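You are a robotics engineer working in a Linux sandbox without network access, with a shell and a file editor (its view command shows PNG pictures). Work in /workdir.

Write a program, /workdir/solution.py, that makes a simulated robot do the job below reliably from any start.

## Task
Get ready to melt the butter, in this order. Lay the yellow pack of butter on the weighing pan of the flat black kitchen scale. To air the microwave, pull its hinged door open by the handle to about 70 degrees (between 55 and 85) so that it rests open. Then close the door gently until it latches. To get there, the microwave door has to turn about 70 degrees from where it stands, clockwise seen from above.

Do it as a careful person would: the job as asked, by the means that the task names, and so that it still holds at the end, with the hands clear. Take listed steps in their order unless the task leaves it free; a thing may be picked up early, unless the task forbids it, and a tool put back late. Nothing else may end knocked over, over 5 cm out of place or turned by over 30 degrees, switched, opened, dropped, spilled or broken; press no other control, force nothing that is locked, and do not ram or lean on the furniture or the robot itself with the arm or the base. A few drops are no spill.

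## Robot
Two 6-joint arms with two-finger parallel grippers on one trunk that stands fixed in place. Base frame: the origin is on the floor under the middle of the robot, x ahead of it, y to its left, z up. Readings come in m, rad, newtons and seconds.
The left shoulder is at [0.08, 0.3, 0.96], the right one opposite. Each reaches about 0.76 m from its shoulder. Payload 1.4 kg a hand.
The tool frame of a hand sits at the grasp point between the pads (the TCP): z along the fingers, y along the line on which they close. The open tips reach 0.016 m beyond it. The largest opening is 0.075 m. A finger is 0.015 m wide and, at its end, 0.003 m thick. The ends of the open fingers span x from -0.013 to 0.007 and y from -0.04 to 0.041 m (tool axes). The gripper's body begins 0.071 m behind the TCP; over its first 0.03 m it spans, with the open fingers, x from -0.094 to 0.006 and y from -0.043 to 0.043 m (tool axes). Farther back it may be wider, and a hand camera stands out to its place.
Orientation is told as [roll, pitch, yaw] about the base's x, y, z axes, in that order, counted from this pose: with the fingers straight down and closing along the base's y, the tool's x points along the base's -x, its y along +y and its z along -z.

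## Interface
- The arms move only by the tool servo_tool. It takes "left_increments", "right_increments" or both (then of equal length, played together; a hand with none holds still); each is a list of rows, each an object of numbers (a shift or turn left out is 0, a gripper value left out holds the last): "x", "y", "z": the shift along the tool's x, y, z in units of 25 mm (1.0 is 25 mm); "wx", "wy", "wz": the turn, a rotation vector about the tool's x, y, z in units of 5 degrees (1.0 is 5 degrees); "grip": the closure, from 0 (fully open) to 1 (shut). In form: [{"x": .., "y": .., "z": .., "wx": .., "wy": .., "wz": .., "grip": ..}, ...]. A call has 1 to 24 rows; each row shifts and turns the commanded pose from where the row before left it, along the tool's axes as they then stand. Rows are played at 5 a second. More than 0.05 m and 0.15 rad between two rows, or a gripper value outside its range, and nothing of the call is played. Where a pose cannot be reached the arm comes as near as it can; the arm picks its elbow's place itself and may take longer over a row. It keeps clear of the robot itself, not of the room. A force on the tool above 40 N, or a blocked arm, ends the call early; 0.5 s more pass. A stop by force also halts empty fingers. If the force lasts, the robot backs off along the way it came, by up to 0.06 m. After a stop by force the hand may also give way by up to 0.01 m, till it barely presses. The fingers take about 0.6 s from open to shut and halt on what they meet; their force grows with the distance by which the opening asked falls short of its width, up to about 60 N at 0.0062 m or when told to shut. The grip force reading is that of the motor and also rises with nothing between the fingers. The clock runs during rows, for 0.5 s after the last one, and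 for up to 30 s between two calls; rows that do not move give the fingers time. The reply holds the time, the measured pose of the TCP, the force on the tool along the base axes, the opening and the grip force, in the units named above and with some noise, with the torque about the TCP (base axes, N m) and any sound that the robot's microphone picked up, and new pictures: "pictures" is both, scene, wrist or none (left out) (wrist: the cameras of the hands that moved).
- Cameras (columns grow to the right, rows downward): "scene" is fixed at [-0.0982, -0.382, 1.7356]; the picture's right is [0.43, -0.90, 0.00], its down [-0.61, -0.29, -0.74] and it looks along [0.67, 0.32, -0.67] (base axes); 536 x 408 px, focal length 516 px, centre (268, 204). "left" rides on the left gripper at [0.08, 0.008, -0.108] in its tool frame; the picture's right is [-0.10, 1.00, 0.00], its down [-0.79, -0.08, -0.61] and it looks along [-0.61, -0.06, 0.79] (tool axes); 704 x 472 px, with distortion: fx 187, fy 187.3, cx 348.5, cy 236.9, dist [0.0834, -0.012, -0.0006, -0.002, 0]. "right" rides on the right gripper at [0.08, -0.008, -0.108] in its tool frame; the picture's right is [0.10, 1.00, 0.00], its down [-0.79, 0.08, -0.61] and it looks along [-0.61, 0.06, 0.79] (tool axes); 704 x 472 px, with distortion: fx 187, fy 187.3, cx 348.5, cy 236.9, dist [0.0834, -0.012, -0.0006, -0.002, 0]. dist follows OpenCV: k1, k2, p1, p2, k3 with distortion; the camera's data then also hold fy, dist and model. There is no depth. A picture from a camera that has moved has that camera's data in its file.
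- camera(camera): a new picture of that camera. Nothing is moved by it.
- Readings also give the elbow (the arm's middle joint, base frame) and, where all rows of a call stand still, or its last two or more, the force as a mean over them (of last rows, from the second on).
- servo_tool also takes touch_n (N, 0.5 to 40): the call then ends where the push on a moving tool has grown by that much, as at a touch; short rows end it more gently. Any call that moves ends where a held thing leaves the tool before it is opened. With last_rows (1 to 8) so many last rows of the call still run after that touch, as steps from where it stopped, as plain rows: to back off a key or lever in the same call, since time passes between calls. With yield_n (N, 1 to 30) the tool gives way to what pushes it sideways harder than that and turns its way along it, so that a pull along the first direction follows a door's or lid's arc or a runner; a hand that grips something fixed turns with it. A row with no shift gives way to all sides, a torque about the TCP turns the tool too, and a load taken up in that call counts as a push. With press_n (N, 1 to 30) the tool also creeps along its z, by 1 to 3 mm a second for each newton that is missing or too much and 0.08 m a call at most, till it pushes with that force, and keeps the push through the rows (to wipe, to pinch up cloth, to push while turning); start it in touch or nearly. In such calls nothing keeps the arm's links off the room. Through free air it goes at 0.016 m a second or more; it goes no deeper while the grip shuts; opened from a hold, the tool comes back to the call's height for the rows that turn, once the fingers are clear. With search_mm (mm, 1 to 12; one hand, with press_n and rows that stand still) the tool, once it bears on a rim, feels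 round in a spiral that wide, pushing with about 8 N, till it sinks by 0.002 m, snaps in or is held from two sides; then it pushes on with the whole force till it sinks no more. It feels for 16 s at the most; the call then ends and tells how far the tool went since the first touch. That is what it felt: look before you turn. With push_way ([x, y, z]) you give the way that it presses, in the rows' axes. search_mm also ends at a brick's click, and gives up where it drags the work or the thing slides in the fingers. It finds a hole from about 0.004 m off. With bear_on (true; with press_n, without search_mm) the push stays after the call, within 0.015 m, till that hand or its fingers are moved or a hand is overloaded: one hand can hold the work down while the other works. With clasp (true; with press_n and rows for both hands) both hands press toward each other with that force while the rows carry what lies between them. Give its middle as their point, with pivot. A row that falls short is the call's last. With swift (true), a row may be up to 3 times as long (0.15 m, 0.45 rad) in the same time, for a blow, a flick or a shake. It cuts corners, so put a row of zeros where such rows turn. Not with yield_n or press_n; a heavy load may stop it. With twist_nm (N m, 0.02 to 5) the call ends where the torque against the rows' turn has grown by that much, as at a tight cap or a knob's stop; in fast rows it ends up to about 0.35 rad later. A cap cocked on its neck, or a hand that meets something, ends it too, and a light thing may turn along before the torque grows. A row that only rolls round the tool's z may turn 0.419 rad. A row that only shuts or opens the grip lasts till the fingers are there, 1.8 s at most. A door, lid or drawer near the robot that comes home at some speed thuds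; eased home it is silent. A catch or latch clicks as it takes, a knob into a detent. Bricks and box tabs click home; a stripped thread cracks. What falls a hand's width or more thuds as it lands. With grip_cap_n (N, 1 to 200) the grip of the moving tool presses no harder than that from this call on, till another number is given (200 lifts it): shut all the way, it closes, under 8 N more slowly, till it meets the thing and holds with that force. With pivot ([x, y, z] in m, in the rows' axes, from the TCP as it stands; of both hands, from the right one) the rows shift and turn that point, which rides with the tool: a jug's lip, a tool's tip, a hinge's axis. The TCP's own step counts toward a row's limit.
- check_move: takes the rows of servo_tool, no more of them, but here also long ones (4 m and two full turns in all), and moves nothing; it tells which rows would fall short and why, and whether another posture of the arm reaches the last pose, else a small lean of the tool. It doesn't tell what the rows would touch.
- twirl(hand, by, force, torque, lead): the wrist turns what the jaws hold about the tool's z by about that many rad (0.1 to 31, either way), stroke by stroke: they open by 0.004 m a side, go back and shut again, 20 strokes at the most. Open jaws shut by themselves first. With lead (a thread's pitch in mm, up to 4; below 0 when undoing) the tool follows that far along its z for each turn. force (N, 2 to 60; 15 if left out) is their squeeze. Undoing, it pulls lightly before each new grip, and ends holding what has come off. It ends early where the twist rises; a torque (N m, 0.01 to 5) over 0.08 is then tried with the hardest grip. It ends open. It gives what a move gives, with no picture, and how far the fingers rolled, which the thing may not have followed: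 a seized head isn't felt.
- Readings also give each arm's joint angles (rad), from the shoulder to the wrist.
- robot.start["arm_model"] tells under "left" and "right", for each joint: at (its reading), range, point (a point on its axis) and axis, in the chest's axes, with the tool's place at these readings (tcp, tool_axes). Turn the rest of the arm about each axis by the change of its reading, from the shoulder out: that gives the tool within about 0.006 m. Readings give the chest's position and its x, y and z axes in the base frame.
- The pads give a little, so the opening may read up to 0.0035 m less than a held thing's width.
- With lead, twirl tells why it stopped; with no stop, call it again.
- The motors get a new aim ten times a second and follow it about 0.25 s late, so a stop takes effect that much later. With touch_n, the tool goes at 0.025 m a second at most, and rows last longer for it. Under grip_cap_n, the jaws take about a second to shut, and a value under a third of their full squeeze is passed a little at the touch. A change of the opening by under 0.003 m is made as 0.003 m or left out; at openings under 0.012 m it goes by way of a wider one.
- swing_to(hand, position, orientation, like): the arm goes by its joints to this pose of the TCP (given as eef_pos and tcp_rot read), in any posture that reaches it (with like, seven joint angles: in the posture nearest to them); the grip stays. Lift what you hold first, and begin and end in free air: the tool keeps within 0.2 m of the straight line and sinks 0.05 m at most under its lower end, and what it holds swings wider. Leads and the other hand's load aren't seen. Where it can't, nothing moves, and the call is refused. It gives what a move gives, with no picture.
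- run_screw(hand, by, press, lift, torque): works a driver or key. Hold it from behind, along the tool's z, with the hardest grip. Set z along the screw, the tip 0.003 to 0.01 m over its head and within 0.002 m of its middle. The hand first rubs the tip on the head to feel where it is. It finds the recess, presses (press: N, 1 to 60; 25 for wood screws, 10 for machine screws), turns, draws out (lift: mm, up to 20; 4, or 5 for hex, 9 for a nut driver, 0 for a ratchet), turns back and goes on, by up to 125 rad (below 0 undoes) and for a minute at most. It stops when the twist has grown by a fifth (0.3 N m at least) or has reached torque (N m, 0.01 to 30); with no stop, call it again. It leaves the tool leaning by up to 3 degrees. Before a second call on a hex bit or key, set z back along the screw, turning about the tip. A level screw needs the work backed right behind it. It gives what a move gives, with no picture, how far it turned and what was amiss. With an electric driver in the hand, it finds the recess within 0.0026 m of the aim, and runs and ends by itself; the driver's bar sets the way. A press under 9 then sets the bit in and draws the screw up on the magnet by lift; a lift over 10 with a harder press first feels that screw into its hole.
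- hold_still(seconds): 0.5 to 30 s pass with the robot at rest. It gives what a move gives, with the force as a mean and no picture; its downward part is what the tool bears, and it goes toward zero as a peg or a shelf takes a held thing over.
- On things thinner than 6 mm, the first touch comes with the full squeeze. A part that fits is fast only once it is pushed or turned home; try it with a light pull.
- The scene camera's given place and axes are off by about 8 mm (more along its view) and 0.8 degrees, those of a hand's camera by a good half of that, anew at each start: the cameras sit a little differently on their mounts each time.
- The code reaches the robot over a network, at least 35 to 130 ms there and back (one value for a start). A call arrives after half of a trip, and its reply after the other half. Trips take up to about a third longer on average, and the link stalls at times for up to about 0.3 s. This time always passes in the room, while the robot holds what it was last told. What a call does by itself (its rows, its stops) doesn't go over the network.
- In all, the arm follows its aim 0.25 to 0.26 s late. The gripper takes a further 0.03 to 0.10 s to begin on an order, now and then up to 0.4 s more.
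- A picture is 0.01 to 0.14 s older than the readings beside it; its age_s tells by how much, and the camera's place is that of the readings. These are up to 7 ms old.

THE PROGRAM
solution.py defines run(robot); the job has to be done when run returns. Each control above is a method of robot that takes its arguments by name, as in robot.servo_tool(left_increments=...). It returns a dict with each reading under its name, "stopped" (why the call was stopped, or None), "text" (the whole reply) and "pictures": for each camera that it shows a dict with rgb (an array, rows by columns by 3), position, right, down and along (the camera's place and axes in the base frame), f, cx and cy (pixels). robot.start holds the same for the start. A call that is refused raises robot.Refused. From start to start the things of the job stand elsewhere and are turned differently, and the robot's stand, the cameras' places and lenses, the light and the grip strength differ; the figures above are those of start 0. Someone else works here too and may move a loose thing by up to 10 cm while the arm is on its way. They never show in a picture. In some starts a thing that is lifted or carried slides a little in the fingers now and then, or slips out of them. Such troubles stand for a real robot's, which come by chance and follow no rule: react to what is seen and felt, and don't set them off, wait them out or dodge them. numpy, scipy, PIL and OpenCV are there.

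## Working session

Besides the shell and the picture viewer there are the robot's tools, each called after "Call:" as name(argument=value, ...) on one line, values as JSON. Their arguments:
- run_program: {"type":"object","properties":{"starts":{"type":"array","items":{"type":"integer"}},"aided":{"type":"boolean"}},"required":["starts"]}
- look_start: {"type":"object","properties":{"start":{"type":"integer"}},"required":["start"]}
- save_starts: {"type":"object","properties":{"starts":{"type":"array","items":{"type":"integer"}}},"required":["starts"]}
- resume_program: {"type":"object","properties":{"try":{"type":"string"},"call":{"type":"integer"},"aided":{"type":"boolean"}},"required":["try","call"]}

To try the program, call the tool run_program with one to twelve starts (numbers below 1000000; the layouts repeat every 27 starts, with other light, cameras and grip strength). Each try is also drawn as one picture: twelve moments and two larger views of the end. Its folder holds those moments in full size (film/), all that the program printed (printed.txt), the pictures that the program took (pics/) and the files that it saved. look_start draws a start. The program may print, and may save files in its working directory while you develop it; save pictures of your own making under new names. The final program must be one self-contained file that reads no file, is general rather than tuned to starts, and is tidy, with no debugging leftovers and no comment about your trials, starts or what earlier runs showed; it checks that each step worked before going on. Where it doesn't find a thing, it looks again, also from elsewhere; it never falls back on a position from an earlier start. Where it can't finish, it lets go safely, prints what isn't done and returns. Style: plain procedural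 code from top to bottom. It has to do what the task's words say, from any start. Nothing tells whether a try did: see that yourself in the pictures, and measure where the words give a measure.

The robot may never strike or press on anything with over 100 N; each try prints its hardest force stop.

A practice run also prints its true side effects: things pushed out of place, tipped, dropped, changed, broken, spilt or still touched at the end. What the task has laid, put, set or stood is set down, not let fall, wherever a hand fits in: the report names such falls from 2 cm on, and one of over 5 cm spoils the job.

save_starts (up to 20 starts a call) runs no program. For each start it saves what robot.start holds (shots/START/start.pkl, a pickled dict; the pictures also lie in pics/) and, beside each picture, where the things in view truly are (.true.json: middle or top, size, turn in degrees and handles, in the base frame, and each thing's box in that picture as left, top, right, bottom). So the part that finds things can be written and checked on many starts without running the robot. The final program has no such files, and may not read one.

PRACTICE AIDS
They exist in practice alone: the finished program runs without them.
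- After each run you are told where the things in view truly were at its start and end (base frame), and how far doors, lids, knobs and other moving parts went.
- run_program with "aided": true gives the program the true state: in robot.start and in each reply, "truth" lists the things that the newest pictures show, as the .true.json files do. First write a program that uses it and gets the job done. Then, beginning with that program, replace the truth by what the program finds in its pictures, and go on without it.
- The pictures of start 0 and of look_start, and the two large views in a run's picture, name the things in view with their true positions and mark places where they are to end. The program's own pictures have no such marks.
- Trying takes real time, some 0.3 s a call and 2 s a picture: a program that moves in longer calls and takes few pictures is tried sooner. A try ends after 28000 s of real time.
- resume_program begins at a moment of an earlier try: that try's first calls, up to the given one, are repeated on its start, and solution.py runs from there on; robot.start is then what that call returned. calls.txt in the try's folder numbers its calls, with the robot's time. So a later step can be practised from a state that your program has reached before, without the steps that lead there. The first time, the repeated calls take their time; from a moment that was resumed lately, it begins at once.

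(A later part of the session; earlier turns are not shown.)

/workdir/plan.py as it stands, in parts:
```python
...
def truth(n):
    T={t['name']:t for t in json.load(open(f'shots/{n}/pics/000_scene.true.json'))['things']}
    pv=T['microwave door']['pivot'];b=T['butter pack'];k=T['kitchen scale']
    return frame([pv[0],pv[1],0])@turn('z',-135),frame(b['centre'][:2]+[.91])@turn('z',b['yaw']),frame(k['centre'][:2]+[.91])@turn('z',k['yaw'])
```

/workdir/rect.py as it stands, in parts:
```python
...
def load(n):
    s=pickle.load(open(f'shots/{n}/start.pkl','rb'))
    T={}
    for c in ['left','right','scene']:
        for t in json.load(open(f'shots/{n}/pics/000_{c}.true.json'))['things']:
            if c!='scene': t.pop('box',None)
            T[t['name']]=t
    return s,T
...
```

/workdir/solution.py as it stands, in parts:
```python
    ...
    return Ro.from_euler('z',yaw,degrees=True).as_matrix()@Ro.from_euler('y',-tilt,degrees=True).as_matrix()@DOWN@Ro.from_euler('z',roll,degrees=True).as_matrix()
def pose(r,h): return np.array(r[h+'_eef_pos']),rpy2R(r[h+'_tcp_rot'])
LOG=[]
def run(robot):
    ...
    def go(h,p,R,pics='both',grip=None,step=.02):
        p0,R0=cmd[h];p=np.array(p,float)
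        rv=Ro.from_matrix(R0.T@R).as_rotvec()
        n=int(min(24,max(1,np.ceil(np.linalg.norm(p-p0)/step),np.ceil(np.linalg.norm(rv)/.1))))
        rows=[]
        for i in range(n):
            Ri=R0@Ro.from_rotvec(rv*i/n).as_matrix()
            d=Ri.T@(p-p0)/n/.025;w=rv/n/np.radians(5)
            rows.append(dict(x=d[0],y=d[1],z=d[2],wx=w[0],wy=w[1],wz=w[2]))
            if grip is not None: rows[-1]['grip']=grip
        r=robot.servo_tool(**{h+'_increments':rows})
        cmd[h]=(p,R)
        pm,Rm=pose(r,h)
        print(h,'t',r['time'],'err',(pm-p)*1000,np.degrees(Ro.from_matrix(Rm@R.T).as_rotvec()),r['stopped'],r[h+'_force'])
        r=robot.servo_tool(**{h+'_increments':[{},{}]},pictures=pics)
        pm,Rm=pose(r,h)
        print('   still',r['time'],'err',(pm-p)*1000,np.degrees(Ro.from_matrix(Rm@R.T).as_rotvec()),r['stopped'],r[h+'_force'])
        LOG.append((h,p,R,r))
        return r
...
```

View /workdir/tmp/a.png

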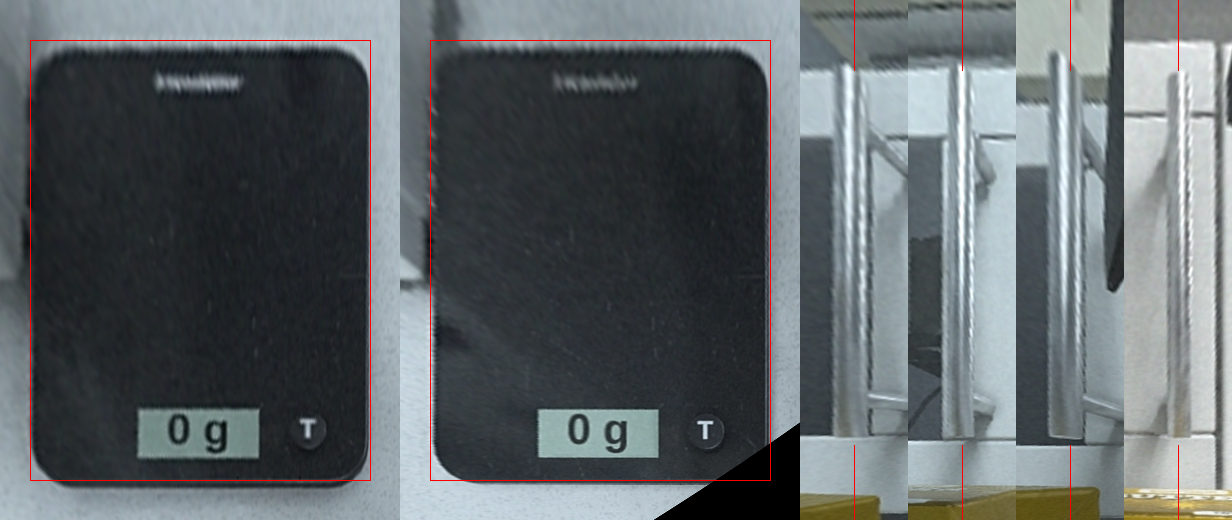

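```bash
cd /workdir && mkdir -p src && cat > src/a_shapes.py <<'E'
"""Lay the butter on the scale, air the microwave, and shut its door again.

Poses are 4x4 matrices in the base frame, in metres and degrees. The things are found by
fitting their outlines to the pictures. The same fit tells how far each hand truly lies from
its readings, so all moves are planned for the true hand.
"""
import itertools
from types import SimpleNamespace

import cv2
import numpy as np
from numpy.linalg import inv, norm
from scipy.ndimage import map_coordinates
from scipy.spatial.transform import Rotation


# ---------------------------------------------------------------- poses

def frame(origin=(0, 0, 0), axes=np.eye(3)):
    origin, axes = np.asarray(origin, float), np.asarray(axes, float)
    pose = np.zeros(np.broadcast_shapes(origin.shape[:-1], axes.shape[:-2]) + (4, 4))
    pose[..., :3, :3], pose[..., :3, 3], pose[..., 3, 3] = axes, origin, 1
    return pose


def shift(x=0, y=0, z=0):
    return frame(np.stack(np.broadcast_arrays(x, y, z), -1))


def twist(step):
    """The pose for a shift and a rotation vector (degrees), six numbers in all."""
    step = np.asarray(step, float)
    axes = Rotation.from_rotvec(step[..., 3:].reshape(-1, 3), degrees=True).as_matrix()
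    return frame(step[..., :3], axes.reshape(step.shape[:-1] + (3, 3)))


def untwist(pose):
    spin = Rotation.from_matrix(pose[..., :3, :3].reshape(-1, 3, 3)).as_rotvec(degrees=True)
    return np.concatenate([pose[..., :3, 3], spin.reshape(pose.shape[:-2] + (3,))], -1)


def turn(axis, angle):
    return twist(np.multiply.outer(angle, np.eye(6)[3 + "xyz".index(axis)]))


def heading(pose):
    return np.degrees(np.arctan2(pose[..., 1, 0], pose[..., 0, 0]))


def place(pose, points):
    return np.asarray(points) @ np.swapaxes(pose[..., :3, :3], -1, -2) + pose[..., None, :3, 3]


def between(start, goal, count):
    """Evenly spaced poses after start, up to and with goal."""
    shares = np.arange(1, count + 1)[:, None] / count
    return start[..., None, :, :] @ twist(untwist(inv(start) @ goal)[..., None, :] * shares)


def apart(one, other):
    """The distance and the angle between two poses."""
    step = untwist(inv(one) @ other)
    return norm(step[..., :3], axis=-1), norm(step[..., 3:], axis=-1)


def aim(yaw, tilt):
    """A tool whose fingers are raised by tilt from straight down, toward the heading yaw."""
    return turn("z", yaw) @ turn("y", 180 - np.asarray(tilt))


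def grid(*choices):
    return np.array(list(itertools.product(*choices)), float).T


# ---------------------------------------------------------------- shapes

def edge(start, end, inward, count, faces=((0, -1, 0), (0, 0, 0))):
    """Samples of an edge: a point, one along the edge, one on its dark side, and the normals
    of the two faces that meet there. The edge shows where just one of them is seen."""
    start, end, inward = (np.array(v, float) for v in (start, end, inward))
    points = np.linspace(start, end, count + 2)[1:-1]
    ahead = points + 0.001 * (end - start) / norm(end - start)
    inside = points + 0.001 * inward / norm(inward)
    return np.stack(np.broadcast_arrays(points, ahead, inside, *np.array(faces, float)), 1)


def dark_panel(left, right, low, high, y, across, up):
    return np.concatenate([edge((left, y, low), (right, y, low), (0, 0, 1), across),
                           edge((left, y, high), (right, y, high), (0, 0, -1), across),
                           edge((left, y, low), (left, y, high), (1, 0, 0), up),
                           edge((right, y, low), (right, y, high), (-1, 0, 0), up)])


def box_edges(low, high, axes, spacing, corner):
    """The edges of a box that run along the given axes, short of its rounded corners."""
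    middle, half, edges = np.add(low, high) / 2, np.subtract(high, low) / 2, []
    for axis, (a, b) in itertools.product(axes, itertools.product((-1, 1), repeat=2)):
        along, one, other = np.roll(np.eye(3), -axis, 0) * [[1], [a], [b]]
        centre, reach = middle + (one + other) * half, along * (half - corner)
        edges.append(edge(centre - reach, centre + reach, -one - other,
                          round(2 * half[axis] / spacing), (one, other)))
    return np.concatenate(edges)


def finger_edges(hand, width):
    """The outline of the fingers as their own camera sees it."""
    lines = [((-.0065, -.0375, .0108), (-.0164, -.0375, -.0004), -1, 4),
             ((-.0164, -.0375, -.0004), (-.0332, -.0375, -.0293), -1, 9),
             ((-.0087, .0375, .0121), (-.018, .0375, .002), 1, 4),
             ((-.018, .0375, .002), (-.0436, .0375, -.0362), 1, 9)]
    for side in (-1, 1):
        lines += [((.004, side * .0433, .0054), (.004, side * .0452, -.0052), -side, 4),
                  ((.004, side * .047, -.012), (.004, side * .0593, -.041), -side, 10)]
    edges = np.concatenate([edge(a, b, (0, dark, 0), count, ((1, 0, 0), (0, 0, 0)))
                            for a, b, dark, count in lines])
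    edges[:, :3, 1] -= np.sign(edges[:, :3, 1]) * (OPEN - width) / 2
    return edges * (1, 1 if hand == "right" else -1, 1)


COUNTER = 0.91
OPEN = 0.075

# The microwave's frame: origin on the floor under the hinge, x to the right along its front,
# y into it. The door's frame is the same, turned about the hinge.
DISPLAY = np.array([0.431, 0, 1.1585])
BAR = np.array([0.347, -0.038, 1.061])
BAR_WIDTH = 0.012
CASE = ((-.005, .03, .9), (.486, .4, 1.2))
PANEL = ((.375, 0, .9), (.486, .1, 1.2))
DIAL = ((.41, -.024, 1.045), (.453, 0, 1.089))
KEYS = ((.393, -.005, .95), (.47, 0, .968))
SLAB = ((-.005, 0, .92), (.372, .03, 1.2))
HANDLE = ((.341, -.044, .97), (.353, -.032, 1.153))
POSTS = [((.342, -.04, z - .005), (.352, 0, z + .005)) for z in (.991, 1.131)]
WORKTOP = ((-.1, -.198, 0), (2, .5, COUNTER))
OVEN_FRONT = ((-.1, -.26, 0), (2, 0, .85))
WALL = ((-1, -2, 0), (-.073, 1, 2))
SHELF = ((-.1, -2, 1.18), (.19, -.48, 1.5))
CUPBOARD = ((-.1, .08, 1.36), (1, .5, 2))

# The scale and the butter have their origin in the middle of their underside.
SCALE = ((-.085, -.11, 0), (.085, .11, .018))
TARE = ((.044, -.096, .018), (.064, -.076, .021))
PAN = np.array([0, 0.018, 0.018])
PAN_HALF = np.array([0.073, 0.07])
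BUTTER = ((-.05, -.031, 0), (.05, .031, .04))

PANEL_EDGES = np.concatenate([dark_panel(.389, .473, 1.142, 1.175, 0, 8, 4),
                              dark_panel(.394, .425, .951, .967, -.003, 5, 3),
                              dark_panel(.438, .469, .951, .967, -.003, 5, 3),
                              edge((.3773, 0, .93), (.3773, 0, 1.19), (-1, 0, 0), 16)])
DOOR_EDGES = dark_panel(.0437, .318, .971, 1.155, 0, 20, 14)
LCD_FACE = ((0, 0, 1), (0, 0, 0))
SCALE_EDGES = np.concatenate(
    [box_edges((-.0845, -.109, .01), (.0845, .109, .017), (0, 1), .014, .012)]
    + [edge((-.03, y, .018), (.03, y, .018), (0, out, 0), 6, LCD_FACE)
       for y, out in ((-.0972, -1), (-.073, 1))]
    + [edge((x, -.0972, .018), (x, -.073, .018), (x, 0, 0), 3, LCD_FACE) for x in (-.03, .03)])
BUTTER_EDGES = box_edges((-.0495, -.0305, .0005), (.0495, .0305, .0395), (0, 1, 2), .006, .002)

# The arm: shoulder, link lengths, and the offset of the TCP from the roll axis.
SHOULDER = {"right": np.array([0.06, -0.3, 0.96]), "left": np.array([0.06, 0.3, 0.96])}
UPPER_ARM, FOREARM, WRIST, HAND, OFFSET = 0.264, 0.2522, 0.074, 0.1665, 0.044
LINK_RADII = np.array([.045, .06, .055, .05, .045, .04, .045, .04, .035])


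def hand_balls(width):
    """Balls (x, y, z, radius) that fill the camera, the gripper's body and the fingers."""
    balls = [(.087, 0, -.117, .022), (.05, 0, -.12, .012), (.015, 0, -.122, .012),
             (-.044, 0, -.12, .034)]
    balls += [(x, y, -.086, .016) for x in (-.006, -.044, -.082) for y in (-.031, 0, .031)]
    for z, back, radius in ((.013, -.004, .003), (0, -.016, .0035), (-.012, -.024, .005),
                            (-.026, -.033, .008), (-.042, -.05, .011), (-.062, -.094, .0125)):
        for x in np.linspace(back + radius, .007 - radius, int((.007 - back) / radius / 2.5) + 1):
            balls += [(x, side * (width / 2 + radius), z, radius) for side in (-1, 1)]
    return np.array(balls)


BUTTER_BALLS = grid(np.linspace(-.042, .042, 6), (-.023, 0, .023), (.008, .032), (.008,)).T


E
cat > src/b_see.py <<'E'
# ---------------------------------------------------------------- what is known

# Each of these has a pose and six rows in one joint covariance. For the hands and cameras the
# pose is the step from where they are read to where they truly are; the microwave's pose is
# kept at its display, and the door's is its turn about the hinge.
UNKNOWNS = ("right", "left", "scene", "right camera", "left camera",
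            "microwave", "door", "scale", "butter")


def rows_of(name):
    return slice(6 * UNKNOWNS.index(name), 6 * UNKNOWNS.index(name) + 6)


def assume(job, name, pose, spread):
    """Start anew on one unknown, from a pose and the spread of its six numbers."""
    job.pose[name], rows = pose, rows_of(name)
    job.cov[rows], job.cov[:, rows] = 0, 0
    job.cov[rows, rows] = np.diag(np.square(spread))


def doubt(job, name, spread):
    job.cov[rows_of(name), rows_of(name)] += np.diag(np.square(spread))


def new_job(robot):
    size = 6 * len(UNKNOWNS)
    job = SimpleNamespace(robot=robot, reading=robot.start, pose={}, cov=np.zeros((size, size)),
                          found=set(), held=None, rng=np.random.default_rng(0))
    for name in UNKNOWNS:
        assume(job, name, frame(), [0] * 6)
    for hand in ("right", "left"):
        doubt(job, hand, [.005] * 3 + [2.5] * 3)
        doubt(job, hand + " camera", [.003] * 3 + [.3] * 3)
    doubt(job, "scene", [.008] * 3 + [.7] * 3)
    return job


def read_tool(job, hand):
    spin = Rotation.from_euler("xyz", job.reading[hand + "_tcp_rot"]).as_matrix()
    return frame(job.reading[hand + "_eef_pos"], spin) @ aim(0, 0)


def tool(job, hand):
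    return read_tool(job, hand) @ job.pose[hand]


def pose_of(job, name, poses=None):
    """Where a thing or a hand is, by the present estimate or by the given one."""
    poses = poses or job.pose
    if name in ("right", "left"):
        return read_tool(job, name) @ poses[name]
    if name == "microwave":
        return poses[name] @ shift(-DISPLAY[0])
    if name == "door":
        return pose_of(job, "microwave", poses) @ poses[name]
    return poses[name]


def door_angle(job):
    return -heading(job.pose["door"])


def solids(job, without=()):
    """The boxes (pose, low corner, high corner) that the things fill."""
    parts = {"microwave": [CASE, PANEL, DIAL, KEYS], "door": [SLAB] + POSTS, "handle": [HANDLE],
             "room": [WORKTOP, OVEN_FRONT, WALL, SHELF, CUPBOARD],
             "scale": [SCALE, TARE], "butter": [BUTTER]}
    owner = {"handle": "door", "room": "microwave"}
    return [(pose_of(job, owner.get(part, part)), *box) for part, boxes in parts.items()
            if owner.get(part, part) in job.found and part not in without for box in boxes]


# ---------------------------------------------------------------- pictures

def photograph(job, camera):
    """Take a picture and prepare it: darkness, yellowness, and the pixels that are of use."""
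    job.reading = job.robot.camera(camera=camera)
    view = SimpleNamespace(name=camera, **job.reading["pictures"][camera])
    view.given = frame(view.position, Rotation.from_matrix(
        np.column_stack([view.right, view.down, view.along])).as_matrix())
    view.rgb = view.rgb.astype(np.float32)
    view.rgb *= 130 / np.median(view.rgb, (0, 1))
    grey = view.rgb.mean(2)
    view.dark = -grey / (cv2.GaussianBlur(grey, (0, 0), 12) + 15)
    view.yellow = (view.rgb[..., :2].mean(2) - view.rgb[..., 2]) / 100
    view.clear = np.zeros(grey.shape, np.uint8)
    view.clear[3:-3, 3:-3] = 1
    if camera != "scene":
        view.mount = inv(read_tool(job, camera)) @ view.given
        mask_own_hand(job, view)
    return view


def camera_pose(job, view, poses=None):
    poses = poses or job.pose
    if view.name == "scene":
        return view.given @ poses["scene"]
    return pose_of(job, view.name, poses) @ view.mount @ poses[view.name + " camera"]


def project(view, points):
    """Pixels of points that are given in the camera's axes."""
    depth = np.maximum(points[..., 2], 0.001)
    x, y = points[..., 0] / depth, points[..., 1] / depth
    k1, k2, p1, p2, k3 = map(float, getattr(view, "dist", [0] * 5))
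    r2 = np.minimum(x * x + y * y, 5)
    gain = 1 + r2 * (k1 + r2 * (k2 + r2 * k3))
    u = view.f * (x * gain + 2 * p1 * x * y + p2 * (r2 + 2 * x * x)) + view.cx
    v = getattr(view, "fy", view.f) * (y * gain + p1 * (r2 + 2 * y * y) + 2 * p2 * x * y) + view.cy
    return np.stack([u, v], -1) - 0.5


def pick(image, pixels):
    pixels = pixels.astype(np.float32)
    return cv2.remap(image, pixels[..., 0], pixels[..., 1], cv2.INTER_LINEAR)


def mask_own_hand(job, view):
    half = job.reading[view.name + "_width"] / 2
    hulls = [grid((-.094, .008), (-.05, .05), (-.1, -.066)).T,
             grid((-.074, -.014), (-.034, .034), (-.18, -.1)).T]
    for side in (-1, 1):
        hulls.append(np.array([(x, side * (half + y), z) for x, y, z in (
            (.007, 0, .016), (.007, .005, .016), (-.006, 0, .016), (-.04, 0, -.036),
            (-.094, 0, -.071), (.006, .026, -.048), (.006, .026, -.071), (.006, 0, -.071))]))
    to_camera = inv(view.mount @ job.pose[view.name + " camera"])
    for hull in hulls:
        outline = cv2.convexHull(project(view, place(to_camera, hull)).round().astype(np.int32))
        cv2.fillConvexPoly(view.clear, outline, 0)
        cv2.polylines(view.clear, [outline], True, 0, 9)


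def in_sight(job, view, points, boxes):
    """Which points (base frame) show in the picture and lie behind none of the boxes."""
    camera = camera_pose(job, view)
    local = place(inv(camera), points)
    seen = (local[:, 2] > 0.4 * norm(local, axis=1)) & (pick(view.clear, project(view, local)[None])[0] > 0)
    for pose, low, high in boxes:
        eye = place(inv(pose), camera[None, :3, 3])
        ray = place(inv(pose), points) - eye + 1e-9
        hits = np.stack([(low - eye) / ray, (high - eye) / ray])
        enter, leave = hits.min(0).max(1), hits.max(0).min(1)
        seen &= (enter > leave) | (leave < 0) | (enter > 1 - 0.006 / norm(ray, axis=1))
    return seen


# ---------------------------------------------------------------- fitting outlines

def outline_in(job, view, parts, steps):
    """For each step of the unknowns: the pixels of the edge samples, their normals toward the
    dark side, and whether they belong to the outline."""
    names = {view.name, view.name + " camera", "microwave", *parts} & set(UNKNOWNS)
    poses = {name: job.pose[name] @ twist(steps[:, rows_of(name)]) for name in names}
    to_camera = inv(camera_pose(job, view, poses))
    pixels, shown = [], []
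    for name, edges in parts.items():
        pose = to_camera @ pose_of(job, name, poses)
        local = place(pose, edges[:, :3].reshape(-1, 3)).reshape(len(steps), -1, 3, 3)
        eye = inv(pose)[:, None, :3, 3] - edges[:, 0]
        facing = np.einsum("knj,nfj->knf", eye, edges[:, 3:]) > 0
        pixels.append(project(view, local))
        shown.append((facing[..., 0] != facing[..., 1]) & (local[..., 0, 2] > 0.02))
    pixels = np.concatenate(pixels, 1)
    normals = (pixels[:, :, 1] - pixels[:, :, 0])[..., ::-1] * (1, -1)
    normals *= np.sign(((pixels[:, :, 2] - pixels[:, :, 0]) * normals).sum(-1))[..., None]
    normals /= norm(normals, axis=-1, keepdims=True) + 1e-12
    return pixels[:, :, 0], normals, np.concatenate(shown, 1)


def rough_fits(job, view, parts, image, clear, basis, count):
    """The few draws from the present doubt whose outlines lie best on the picture's edges."""
    sparse = {name: edges[::2] for name, edges in parts.items()}
    draws = 1.3 * job.rng.normal(size=(count, basis.shape[1]))
    for blur, spread in ((5, .3), (3.5, .15), (2.5, .08), (1.5, 0)):
        soft = cv2.GaussianBlur(image, (0, 0), blur)
        slope = np.stack(np.gradient(soft)[::-1], -1) * blur
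        slope *= (clear / (norm(slope, axis=-1) + 0.1))[..., None]
        scores = []
        for some in np.array_split(draws, len(draws) // 500 + 1):
            pixels, normals, shown = outline_in(job, view, sparse, some @ basis.T)
            match = ((pick(slope, pixels) * normals).sum(-1) * shown).sum(1)
            scores.append(match / (shown.sum(1) + 1) - 0.002 * (some ** 2).sum(1))
        best = draws[np.argsort(-np.concatenate(scores))[:count // 50]]
        brood = np.repeat(best, 20, 0)
        draws = np.concatenate([best, brood + spread * job.rng.normal(size=brood.shape)])
    return best[:3]


def nearest_edges(image, pixels, normals, span):
    """How far along its normal each sample is from the picture's edge, and the edge's contrast."""
    steps = np.arange(-span - 1, span + 1.25, 0.5)
    sideways = normals[:, None, None, ::-1] * (1, -1) * np.array([-1, 0, 1])[:, None]
    spots = pixels[:, None, None] + steps[:, None, None] * normals[:, None, None] + sideways
    profile = map_coordinates(image, [spots[..., 1], spots[..., 0]], order=1, mode="nearest").mean(2)
    rise, steps = profile[:, 4:] - profile[:, :-4], steps[2:-2]
    peaks = (rise[:, 1:-1] >= rise[:, :-2]) & (rise[:, 1:-1] >= rise[:, 2:])
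    top = 1 + np.argmax(rise[:, 1:-1] * peaks * np.exp(-0.5 * (steps[1:-1] / span) ** 2), 1)
    before, at, after = (rise[np.arange(len(rise)), top + k] for k in (-1, 0, 1))
    fine = 0.25 * (before - after) / np.minimum(before - 2 * at + after, -1e-6)
    return steps[top] + np.clip(fine, -0.25, 0.25), at * peaks[np.arange(len(rise)), top - 1]


def fine_fit(job, view, parts, image, basis, draw, usable):
    """Draw an outline onto the edges near it. Gives the fit, its weight and the samples met."""
    size = basis.shape[1]
    for span in (8, 5, 4, 3, 2, 2):
        nudged = np.vstack([draw, draw + 0.001 * np.eye(size)])
        pixels, normals, shown = outline_in(job, view, parts, nudged @ basis.T)
        slopes = ((pixels[1:] - pixels[0]) * normals[0]).sum(-1).T / 0.001
        offsets, contrast = nearest_edges(image, pixels[0], normals[0], span)
        used, change = shown[0] & usable, np.zeros(size)
        for _ in range(5):
            weights = (used & (contrast > 0.08)) / (1 + (4 * (offsets - slopes @ change) / span) ** 2) / 2
            weight = slopes.T @ (slopes * weights[:, None]) + np.eye(size)
            change = np.linalg.solve(weight, slopes.T @ (weights * offsets) - draw)
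        draw = draw + change
    return draw, weight, used, used & (contrast > 0.08) & (abs(offsets - slopes @ change) < 1.2)


def fit(job, view, parts, count=1000):
    """Fit the outlines of the parts to the picture. If they match, learn from it."""
    image = view.yellow if "butter" in parts else view.dark
    own_fingers = view.name in parts
    boxes = solids(job, {"room", *parts} - {"microwave", "door"})
    values, vectors = np.linalg.eigh(job.cov)
    basis = (vectors * np.sqrt(abs(values)))[:, values > 1e-10]
    clear = np.ones_like(view.clear) if own_fingers else view.clear
    best = None
    for draw in [np.zeros(basis.shape[1]), *rough_fits(job, view, parts, image, clear, basis, count)]:
        trial = SimpleNamespace(**vars(job))
        trial.pose = {name: job.pose[name] @ twist(basis[rows_of(name)] @ draw) for name in UNKNOWNS}
        points = np.concatenate([place(pose_of(trial, name), edges[:, 0]) for name, edges in parts.items()])
        usable = own_fingers | in_sight(trial, view, points, solids(trial, {"room", *parts} - {"microwave", "door"}))
        draw, weight, used, met = fine_fit(job, view, parts, image, basis, draw, usable)
        merit = met.sum() - 0.3 * used.sum() - 0.5 * draw @ draw
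        if best is None or merit > best[0]:
            best = merit, draw, weight, used.sum(), met.sum()
    _, draw, weight, used, met = best
    job.last_fit = used, met, draw @ draw
    if met < 16 or met < (0.85 if own_fingers else 0.62) * used or draw @ draw > 40:
        return False
    job.pose = {name: job.pose[name] @ twist(basis[rows_of(name)] @ draw) for name in UNKNOWNS}
    job.cov = basis @ inv(weight) @ basis.T
    return True


# ---------------------------------------------------------------- finding the things

FRONT = {"microwave": PANEL_EDGES, "door": DOOR_EDGES}
OUTLINES = {"scale": SCALE_EDGES, "butter": BUTTER_EDGES}


def ray_to_display(job, view):
    """The camera's place and its line of sight to the microwave's cyan digits, or None."""
    red, green, blue = np.moveaxis(view.rgb, 2, 0)
    cyan = np.clip(np.minimum(green, blue) - red - abs(green - blue) - 12, 0, None) * view.clear
    cyan = cv2.GaussianBlur(cyan * (cv2.erode(red, np.ones((7, 7))) < 60), (0, 0), 6)
    if cyan.max() < 0.5:
        return None
    row, column = np.unravel_index(cyan.argmax(), cyan.shape)
    lens = np.array([[view.f, 0, view.cx], [0, view.f, view.cy], [0, 0, 1]])
    flat = cv2.undistortPoints(np.array([[[column, row]]], float), lens, getattr(view, "dist", None))
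    camera = camera_pose(job, view)
    ray = camera[:3, :3] @ np.append(flat, 1)
    return camera[:3, 3], ray / norm(ray)


def spot_microwave(job, view):
    """Search the microwave's front along the line of sight to its display."""
    sight = ray_to_display(job, view)
    if sight is None:
        return False
    eye, ray = sight
    bearing = np.degrees(np.arctan2(ray[1], ray[0]))
    for distance, slant in itertools.product((0.4, 0.55, 0.28), (-45, -10, 25)):
        x, y = eye[:2] + distance * ray[:2] / norm(ray[:2])
        along = np.array([-np.sin(np.radians(-slant)), np.cos(np.radians(slant))])
        assume(job, "microwave", shift(x, y) @ turn("z", bearing + slant - 90), [.012, .012, .002, 0, 0, 12])
        corner = rows_of("microwave").start
        job.cov[corner:corner + 2, corner:corner + 2] += 0.06 ** 2 * np.outer(along, along)
        job.found |= {"microwave", "door"}
        if fit(job, view, FRONT, 6000):
            return True
    job.found.clear()
    return False


def likely_places(job, view, name):
    """The places on the counter that look most like the yellow butter or the black scale."""
    x, y = np.meshgrid(np.arange(0, 0.95, 0.006), np.arange(-0.22, 0.3, 0.006))
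    points = place(pose_of(job, "microwave"), np.column_stack([x.ravel(), y.ravel(), np.full(x.size, COUNTER + 0.02)]))
    seen = in_sight(job, view, points, solids(job, ("room", "scale", "butter"))).reshape(x.shape)
    colours = pick(view.rgb, project(view, place(inv(camera_pose(job, view)), points)).reshape(*x.shape, 2))
    grey = colours.mean(2)
    if name == "butter":
        alike, radius = colours[..., :2].min(2) > 1.7 * colours[..., 2] + 12, 4
    else:
        alike, radius = grey < 0.45 * np.percentile(grey[seen], 75) if seen.any() else seen, 9
    score = cv2.GaussianBlur((alike & seen).astype(np.float32), (0, 0), radius, borderType=cv2.BORDER_CONSTANT)
    places = []
    while score.max() > 0.2 and len(places) < 3:
        row, column = np.unravel_index(score.argmax(), score.shape)
        places.append(points[score.argmax(), :2])
        cv2.circle(score, (int(column), int(row)), 2 * radius, 0, -1)
    return places


def rests_on_scale(job, point):
    x, y, _ = place(inv(job.pose["scale"]), [point])[0]
    return "scale" in job.found and abs(x) < SCALE[1][0] and abs(y) < SCALE[1][1]


def spot(job, view, name):
    """Find the scale or the butter: near where it last was, or else anywhere on the counter."""
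    parts = {name: OUTLINES[name]}
    last = job.pose[name]
    if name in job.found:
        doubt(job, name, [.004, .004, .001, 0, 0, 3])
        if fit(job, view, parts):
            return True
    for x, y in likely_places(job, view, name):
        z = COUNTER + (PAN[2] if name == "butter" and rests_on_scale(job, (x, y, COUNTER)) else 0)
        yaw = heading(pose_of(job, "microwave"))
        for spread in ([.015, .015, .002, 0, 0, 45], [.015, .015, .008, 6, 6, 45]):
            assume(job, name, shift(x, y, z) @ turn("z", yaw), spread)
            if fit(job, view, parts, 4000):
                job.found.add(name)
                return True
    assume(job, name, last, [.01, .01, .002, 0, 0, 5])
    return False


def look(job, camera, *names):
    """Take a picture, and tell whether it shows all the named things."""
    view = photograph(job, camera)
    if camera != "scene":
        fit(job, view, {camera: finger_edges(camera, job.reading[camera + "_width"])}, 500)
    seen = {"microwave": fit(job, view, FRONT, 2000) if job.found else spot_microwave(job, view)}
    for name in names:
        if name != "microwave":
            seen[name] = bool(job.found) and spot(job, view, name)
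    return all(seen[name] for name in names)


E
cat > src/c_move.py <<'E'
# ---------------------------------------------------------------- reach and clearance

def posture(hand, poses):
    """For tool poses: the reach to spare, the least turn left in a joint, and points on the arm."""
    up = np.array([0, 0, 1.0])
    side, forward = poses[:, :3, 0], poses[:, :3, 2]
    wrist = poses[:, :3, 3] - OFFSET * side - HAND * forward
    out = (wrist - SHOULDER[hand]) * (1, 1, 0)
    out /= norm(out, axis=1, keepdims=True)

    def raised(angle):
        return np.cos(angle)[:, None] * out + np.sin(angle)[:, None] * up

    pitch = np.arctan2(forward[:, 2], (forward * out).sum(1))
    swing = np.arcsin(np.clip((forward * np.cross(up, out)).sum(1), -1, 1))
    under = raised(pitch - np.pi / 2)
    roll = np.arctan2((side * np.cross(forward, under)).sum(1), (side * under).sum(1))
    shoulder, bend = SHOULDER[hand] + 0.02 * out, wrist - WRIST * raised(pitch)
    span = bend - shoulder
    length = norm(span, axis=1)
    fold = np.arccos(np.clip((length ** 2 - UPPER_ARM ** 2 - FOREARM ** 2) / (2 * UPPER_ARM * FOREARM), -1, 1))
    lift = (np.arctan2(span[:, 2], (span * out).sum(1))
            + np.arctan2(FOREARM * np.sin(fold), UPPER_ARM + FOREARM * np.cos(fold)))
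    elbow = shoulder + UPPER_ARM * raised(lift)
    slack = np.min([1.536 - abs(lift - fold - pitch - 0.24), 1.536 - abs(swing), 2.059 - abs(roll),
                    2.81 - fold, 3.1 - lift, lift + 0.48], 0)
    links = [(shoulder + elbow) / 2, *np.linspace(elbow, bend, 6), wrist, wrist - 0.055 * under]
    return UPPER_ARM + FOREARM - length, slack, np.stack(links, 1)


def room_for(job, hand, poses, balls, boxes):
    """For true tool poses: the gap to the nearest box, and the reach to spare (both in metres;
    a joint near its stop counts as little reach)."""
    shape, poses = poses.shape[:-2], poses.reshape(-1, 4, 4)
    reach, slack, links = posture(hand, poses @ inv(job.pose[hand]))
    reach = np.minimum(reach, 0.15 * slack)
    near = reach > -0.02
    centres = np.concatenate([place(poses[near], balls[:, :3]), links[near]], 1).reshape(-1, 3)
    least = np.full(len(centres), 1.0)
    for pose, low, high in boxes:
        local = place(inv(pose), centres).T
        beyond = np.maximum(np.array(low)[:, None] - local, local - np.array(high)[:, None])
        least = np.minimum(least, norm(np.maximum(beyond, 0), axis=0) + np.minimum(beyond.max(0), 0))
    radii = np.append(balls[:, 3], LINK_RADII)
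    gap = np.full(len(poses), -0.05)
    gap[near] = (least.reshape(-1, len(radii)) - radii).min(1)
    return gap.reshape(shape), reach.reshape(shape)


def strain(gap, reach, wanted):
    """A cost that grows as the gap falls under the wanted one, or the reach runs out."""
    return ((np.maximum(wanted - gap, 0) / 0.004) ** 2 + (np.maximum(0.02 - reach, 0) / 0.012) ** 2
            + 100 * ((gap < 0) | (reach < 0)))


def laden(job, hand):
    """The balls of a hand as it is, with the butter if it holds that."""
    balls = hand_balls(job.reading[hand + "_width"])
    if job.held is None:
        return balls
    return np.vstack([balls, np.column_stack([place(job.held, BUTTER_BALLS[:, :3]), BUTTER_BALLS[:, 3]])])


# ---------------------------------------------------------------- moving

def play(job, hand, rows, **options):
    """Play rows, and tell whether they ran to their end."""
    before = tool(job, hand)
    for first in range(0, len(rows), 24):
        job.reading = job.robot.servo_tool(**{hand + "_increments": rows[first:first + 24]}, **options)
        job.heard += job.reading["text"]
        if job.reading["stopped"]:
            break
    distance, angle = apart(before, tool(job, hand))
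    doubt(job, hand, np.sqrt(min(1, distance / 0.15 + angle / 40)) * np.array([.0025] * 3 + [.35] * 3))
    if job.held is not None:
        job.pose["butter"] = tool(job, hand) @ job.held
    return not job.reading["stopped"]


def follow(job, hand, goals, speed=0.1, **options):
    """Move the true tool through the goals on straight lines."""
    rows, last = [], read_tool(job, hand)
    for goal in goals:
        goal = goal @ inv(job.pose[hand])
        distance, angle = apart(last, goal)
        for pose in between(last, goal, int(max(5 * distance / speed, angle / (50 * speed))) + 1):
            step = untwist(inv(last) @ pose) / ([0.025] * 3 + [5] * 3)
            rows.append(dict(zip(("x", "y", "z", "wx", "wy", "wz"), step.tolist())))
            last = pose
    return play(job, hand, rows, **options)


def settle(job, hand, goal, within=0.002):
    """The soft joints stop short of their aim: make up for it in small moves."""
    for _ in range(4):
        distance, angle = apart(tool(job, hand), goal)
        if distance < within and angle < 1.5:
            return True
        if not follow(job, hand, [goal], 0.04):
            return False
    return apart(tool(job, hand), goal)[0] < 3 * within


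def set_opening(job, hand, width, **options):
    play(job, hand, [{"grip": float(1 - width / OPEN)}, {}, {}], **options)
    return job.reading[hand + "_width"]


def travel(job, hand, goal):
    """Go to the goal by two waypoints that keep the arm clear. The butter is carried low and level."""
    start, carrying = tool(job, hand), job.held is not None
    balls, boxes = laden(job, hand), solids(job, ["butter"] if carrying else [])
    end_gaps, end_reach = room_for(job, hand, np.array([start, goal]), balls, boxes)
    spread = np.array([.05, .05, .002, 0, 0, 15] if carrying else [.05, .05, .05, 10, 10, 15])
    plain, detour = between(start, goal, 3)[:2], np.zeros((1, 2, 6))
    for scatter, count in ((0, 1), (1, 60), (1, 60), (.5, 60), (.5, 60), (.25, 60)):
        detours = np.vstack([detour, detour + scatter * spread * job.rng.normal(size=(count, 2, 6))])
        ways = frame(plain[:, :3, 3]) @ twist(detours) @ frame(axes=plain[:, :3, :3])
        stops = np.concatenate([np.broadcast_to(start, (len(ways), 1, 4, 4)), ways,
                                np.broadcast_to(goal, (len(ways), 1, 4, 4))], 1)
        path = between(stops[:, :-1], stops[:, 1:], 8).reshape(len(ways), -1, 4, 4)
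        gap, reach = room_for(job, hand, path, balls, boxes)
        wanted = np.min([end_gaps[0] + 0.15 * apart(start, path)[0], end_gaps[1] + 0.15 * apart(goal, path)[0]], 0)
        lack = np.maximum(np.minimum(wanted, 0.014 if carrying else 0.04) - gap, min(0.015, *end_reach) - reach).max(1)
        best = np.argmin(40 * np.maximum(lack, 0) + 0.05 * ((detours / np.maximum(spread, 1e-6)) ** 2).sum((1, 2)) ** 0.5)
        detour = detours[best:best + 1]
        if lack[best] < 0.002:
            break
    job.last_travel = lack[best], gap[best].min(), reach[best].min(), end_gaps
    if gap[best].min() < min(0.004, *(end_gaps - 0.003)) or reach[best].min() < min(0, *end_reach) - 0.002:
        raise RuntimeError(f"the {hand} arm has no clear way")
    return follow(job, hand, [*ways[best], goal], 0.07 if carrying else 0.12) and settle(job, hand, goal, 0.005)


E
cat > src/dev.py <<'E'


# ================================================================ development only
import pickle as _pk, time as _tm
np.set_printoptions(precision=4, suppress=True, linewidth=200)
_LOG = []
class _Rec:
    def __init__(s, r): s._r = r; s.start = r.start; s.Refused = r.Refused; _LOG.append(('start', {}, r.start))
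    def __getattr__(s, k):
        f = getattr(s._r, k)
        def g(**kw):
            r = f(**kw); _LOG.append((k, kw, r))
            if k == 'servo_tool':
                h = 'left' if 'left_increments' in kw else 'right'
                t = r['text']; snd = [l for l in t.split('\n') if not l.startswith(('time', 'left', 'right', 'chest'))]
                print('  #%d t%.1f %s %drows' % (len(_LOG) - 1, r['time'], h, len(kw[h + '_increments'])), np.array(r[h + '_eef_pos']), 'F', r[h + '_force'], 'w', r[h + '_width'], r[h + '_grip_force'], r['stopped'] or '', *snd)
            return r
        return g
_fit0 = fit
def _fmt(job, n):
    P = pose_of(job, n)
    if n in ('right', 'left'): return '%s err %s %s mount %s' % (n, (untwist(job.pose[n])[:3] * 1000).round(1), untwist(job.pose[n])[3:].round(1), (untwist(job.pose[n + ' camera'])[:3] * 1000).round(1))
    if n == 'door': return 'door %.1f' % door_angle(job)
    return '%s %s %.1f' % (n, P[:3, 3], heading(P)) + (' tilt %.0f' % np.degrees(np.arccos(min(1, P[2, 2]))) if n == 'butter' else '')
def fit(job, view, parts, count=1000):
    t = _tm.time(); ok = _fit0(job, view, parts, count)
    print('  #%d fit %s %s %d/%d chi %.0f %.1fs' % (len(_LOG) - 1, view.name, 'ok' if ok else 'NO', job.last_fit[1], job.last_fit[0], job.last_fit[2], _tm.time() - t), *[_fmt(job, n) for n in parts], _fmt(job, view.name) if 'microwave' in parts and view.name != 'scene' else '')
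    return ok
_run0 = run
def run(robot):
    try: _run0(_Rec(robot))
    finally: _pk.dump(_LOG, open('log.pkl', 'wb'))
E
cat > src/x_survey.py <<'E'
def run(robot):
    job = new_job(robot); job.heard = ''
    start = tool(job, 'right')
    follow(job, 'right', [shift(z=max(0, 1.0 - start[2, 3])) @ start, shift(.37, -.3, 1.14) @ aim(0, 75)])
    look(job, 'right', 'microwave')
    follow(job, 'right', [shift(.38, -.33, 1.09) @ aim(0, 30)])
    look(job, 'right', 'scale', 'butter')
    look(job, 'scene', 'scale', 'butter')
E
cat src/a_shapes.py src/b_see.py src/c_move.py src/x_survey.py src/dev.py > solution.py; python3 -c "import solution"
```

```text
(no output)
```

Call:
run_program(starts=[1,11])

```text
start 1: the program crashed; ended at 4 s after 2 calls; force stops 0; side effects: none; picture: runs/004_start1/film.png
truly, at the start (base frame, m): butter pack middle [0.495, -0.352, 0.93], turned -58.0 degrees; kitchen scale pan top [0.465, -0.519, 0.928], turned -135.0 degrees; microwave door middle [0.786, -0.184, 1.061], turned to 0.0 degrees (shut 0.0, open 100.0); kitchen scale tare button middle [0.353, -0.484, 0.929], slid to -0.0 (shut 0.0, open 0.002); kitchen scale middle [0.453, -0.506, 0.919], turned -135.0 degrees; oven mode dial middle [0.71, 0.053, 0.816], turned to 0.0 degrees (shut 0.0, open 270.0); oven temperature dial middle [0.47, -0.187, 0.816], turned to -0.0 degrees (shut 0.0, open 260.0); oven door middle [0.611, -0.088, 0.53], turned to -0.0 degrees (shut 0.0, open 88.0); microwave start button middle [0.586, -0.361, 0.959], slid to -0.0 (shut 0.0, open 0.002); microwave time dial middle [0.595, -0.339, 1.067], turned to -0.0 degrees (shut 0.0, open 330.0)
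truly, at the end (base frame, m): butter pack middle [0.495, -0.352, 0.93], turned -58.0 degrees; kitchen scale pan top [0.465, -0.519, 0.928], turned -135.0 degrees; microwave door middle [0.786, -0.184, 1.061], turned to 0.0 degrees (shut 0.0, open 100.0); microwave time dial middle [0.595, -0.339, 1.067], turned to -0.0 degrees (shut 0.0, open 330.0); oven mode dial middle [0.71, 0.053, 0.816], turned to 0.0 degrees (shut 0.0, open 270.0); microwave start button middle [0.586, -0.361, 0.959], slid to -0.0 (shut 0.0, open 0.002); microwave stop button middle [0.617, -0.33, 0.959], slid to -0.0 (shut 0.0, open 0.002); kitchen scale middle [0.453, -0.506, 0.919], turned -135.0 degrees; oven temperature dial middle [0.47, -0.187, 0.816], turned to -0.0 degrees (shut 0.0, open 260.0); oven door middle [0.611, -0.088, 0.53], turned to -0.0 degrees (shut 0.0, open 88.0)
truly, parts that move: microwave door turns from 0 (shut) to 100 (open) degrees: 0 at the start, 0 to 0 on the way, 0 at the end; kitchen scale tare button slides from 0 (shut) to 2 (open) mm: -0 at the start, -0 to -0 on the way, -0 at the end; oven mode dial turns from 0 (shut) to 270 (open) degrees: 0 at the start, 0 to 0 on the way, 0 at the end; oven temperature dial turns from 0 (shut) to 260 (open) degrees: -0 at the start, -0 to -0 on the way, -0 at the end; oven door turns from 0 (shut) to 88 (open) degrees: -0 at the start, -0 to -0 on the way, -0 at the end; microwave start button slides from 0 (shut) to 2 (open) mm: -0 at the start, -0 to -0 on the way, -0 at the end; microwave time dial turns from 0 (shut) to 330 (open) degrees: -0 at the start, -0 to -0 on the way, -0 at the end; microwave stop button slides from 0 (shut) to 2 (open) mm: -0 at the start, -0 to -0 on the way, -0 at the end
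  #1 t4.0 right 17rows [ 0.3694 -0.2991  1.139 ] F [2.4, -1.3, 3.8] w 0.0749 0.0 
Traceback (most recent call last):
  File "solution.py", line 699, in run
    try: _run0(_Rec(robot))
         ~~~~~^^^^^^^^^^^^^
  File "solution.py", line 665, in run
    look(job, 'right', 'microwave')
    ~~~~^^^^^^^^^^^^^^^^^^^^^^^^^^^
  File "solution.py", line 516, in look
    view = photograph(job, camera)
  File "solution.py", line 270, in photograph
    view.mount = inv(read_tool(job, camera)) @ view.given
                     ~~~~~~~~~^^^^^^^^^^^^^
  File "solution.py", line 220, in read_tool
    spin = Rotation.from_euler("xyz", job.reading[hand + "_tcp_rot"]).as_matrix()
                                      ~~~~~~~~~~~^^^^^^^^^^^^^^^^^^^
KeyError: 'right_tcp_rot'

start 11: the program crashed; ended at 5 s after 2 calls; force stops 0; side effects: none; picture: runs/004_start11/film.png
truly, at the start (base frame, m): butter pack middle [0.544, -0.25, 0.93], turned -143.0 degrees; kitchen scale pan top [0.634, -0.421, 0.928], turned -135.0 degrees; microwave door middle [0.963, -0.078, 1.061], turned to 0.0 degrees (shut 0.0, open 100.0); kitchen scale middle [0.621, -0.409, 0.919], turned -135.0 degrees; oven temperature dial middle [0.647, -0.081, 0.816], turned to -0.0 degrees (shut 0.0, open 260.0)
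truly, at the end (base frame, m): butter pack middle [0.544, -0.25, 0.93], turned -143.0 degrees; kitchen scale pan top [0.634, -0.421, 0.928], turned -135.0 degrees; microwave door middle [0.963, -0.078, 1.061], turned to 0.0 degrees (shut 0.0, open 100.0); kitchen scale middle [0.621, -0.409, 0.919], turned -135.0 degrees; microwave time dial middle [0.772, -0.233, 1.067], turned to -0.0 degrees (shut 0.0, open 330.0); microwave start button middle [0.763, -0.255, 0.959], slid to -0.0 (shut 0.0, open 0.002)
truly, parts that move: microwave door turns from 0 (shut) to 100 (open) degrees: 0 at the start, 0 to 0 on the way, 0 at the end; oven temperature dial turns from 0 (shut) to 260 (open) degrees: -0 at the start, -0 to -0 on the way, -0 at the end; microwave time dial turns from 0 (shut) to 330 (open) degrees: -0 at the start, -0 to -0 on the way, -0 at the end; microwave start button slides from 0 (shut) to 2 (open) mm: -0 at the start, -0 to -0 on the way, -0 at the end
  #1 t4.8 right 21rows [ 0.3693 -0.3005  1.1391] F [2.1, -1.8, 3.1] w 0.0749 0.0 
Traceback (most recent call last):
  File "solution.py", line 699, in run
    try: _run0(_Rec(robot))
         ~~~~~^^^^^^^^^^^^^
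  File "solution.py", line 665, in run
    look(job, 'right', 'microwave')
    ~~~~^^^^^^^^^^^^^^^^^^^^^^^^^^^
  File "solution.py", line 516, in look
    view = photograph(job, camera)
  File "solution.py", line 270, in photograph
    view.mount = inv(read_tool(job, camera)) @ view.given
                     ~~~~~~~~~^^^^^^^^^^^^^
  File "solution.py", line 220, in read_tool
    spin = Rotation.from_euler("xyz", job.reading[hand + "_tcp_rot"]).as_matrix()
                                      ~~~~~~~~~~~^^^^^^^^^^^^^^^^^^^
KeyError: 'right_tcp_rot'
```

```bash
cd /workdir && python3 - <<'E'
s=open('src/b_see.py').read()
s=s.replace('''    job.reading = job.robot.camera(camera=camera)
    view = SimpleNamespace(name=camera, **job.reading["pictures"][camera])
''','''    if camera == "scene":
        reply = job.robot.camera(camera=camera)
    else:
        reply = job.reading = job.robot.servo_tool(**{camera + "_increments": [{}]}, pictures="wrist")
    view = SimpleNamespace(name=camera, **reply["pictures"][camera])
''')
s=s.replace("found=set(), held=None,",'found=set(), held=None, heard="",')
open('src/b_see.py','w').write(s)
s=open('src/dev.py').read()
s=s.replace("_LOG = []","_LOG = []\n_DBG = []\ndef _p(*a): _DBG.append(' '.join(map(str, a)))").replace("print(","_p(").replace("if k == 'servo_tool':","if k == 'servo_tool' and 'pictures' not in kw:")
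s=s.replace("finally: _pk.dump(_LOG, open('log.pkl', 'wb'))","finally:\n        if not hasattr(robot, 'replay'): _pk.dump(_LOG, open('log.pkl', 'wb')); open('dbg.txt', 'w').write('\\n'.join(_DBG) + '\\n')")
open('src/dev.py','w').write(s)
E
cat src/a_shapes.py src/b_see.py src/c_move.py src/x_survey.py src/dev.py > solution.py
cat > replay.py <<'E'
"""replay a logged run through the present solution.py (open loop)"""
import pickle,sys,importlib,time
import solution as S
class Done(Exception): pass
class R:
    replay=True
    class Refused(Exception): pass
    def __init__(s,log): s.log=log;s.i=0;s.start=log[0][2]
    def __getattr__(s,k):
        def g(**kw):
            s.i+=1
            if s.i>=len(s.log): raise Done()
            return s.log[s.i][2]
        return g
if __name__=='__main__':
    for d in sys.argv[1:]:
        S._DBG.clear();S._LOG.clear();print(d)
        try: S.run(R(pickle.load(open(d+'/log.pkl','rb'))))
        except Done: pass
        finally: print('\n'.join(S._DBG))
E
```

```text
(no output)
```

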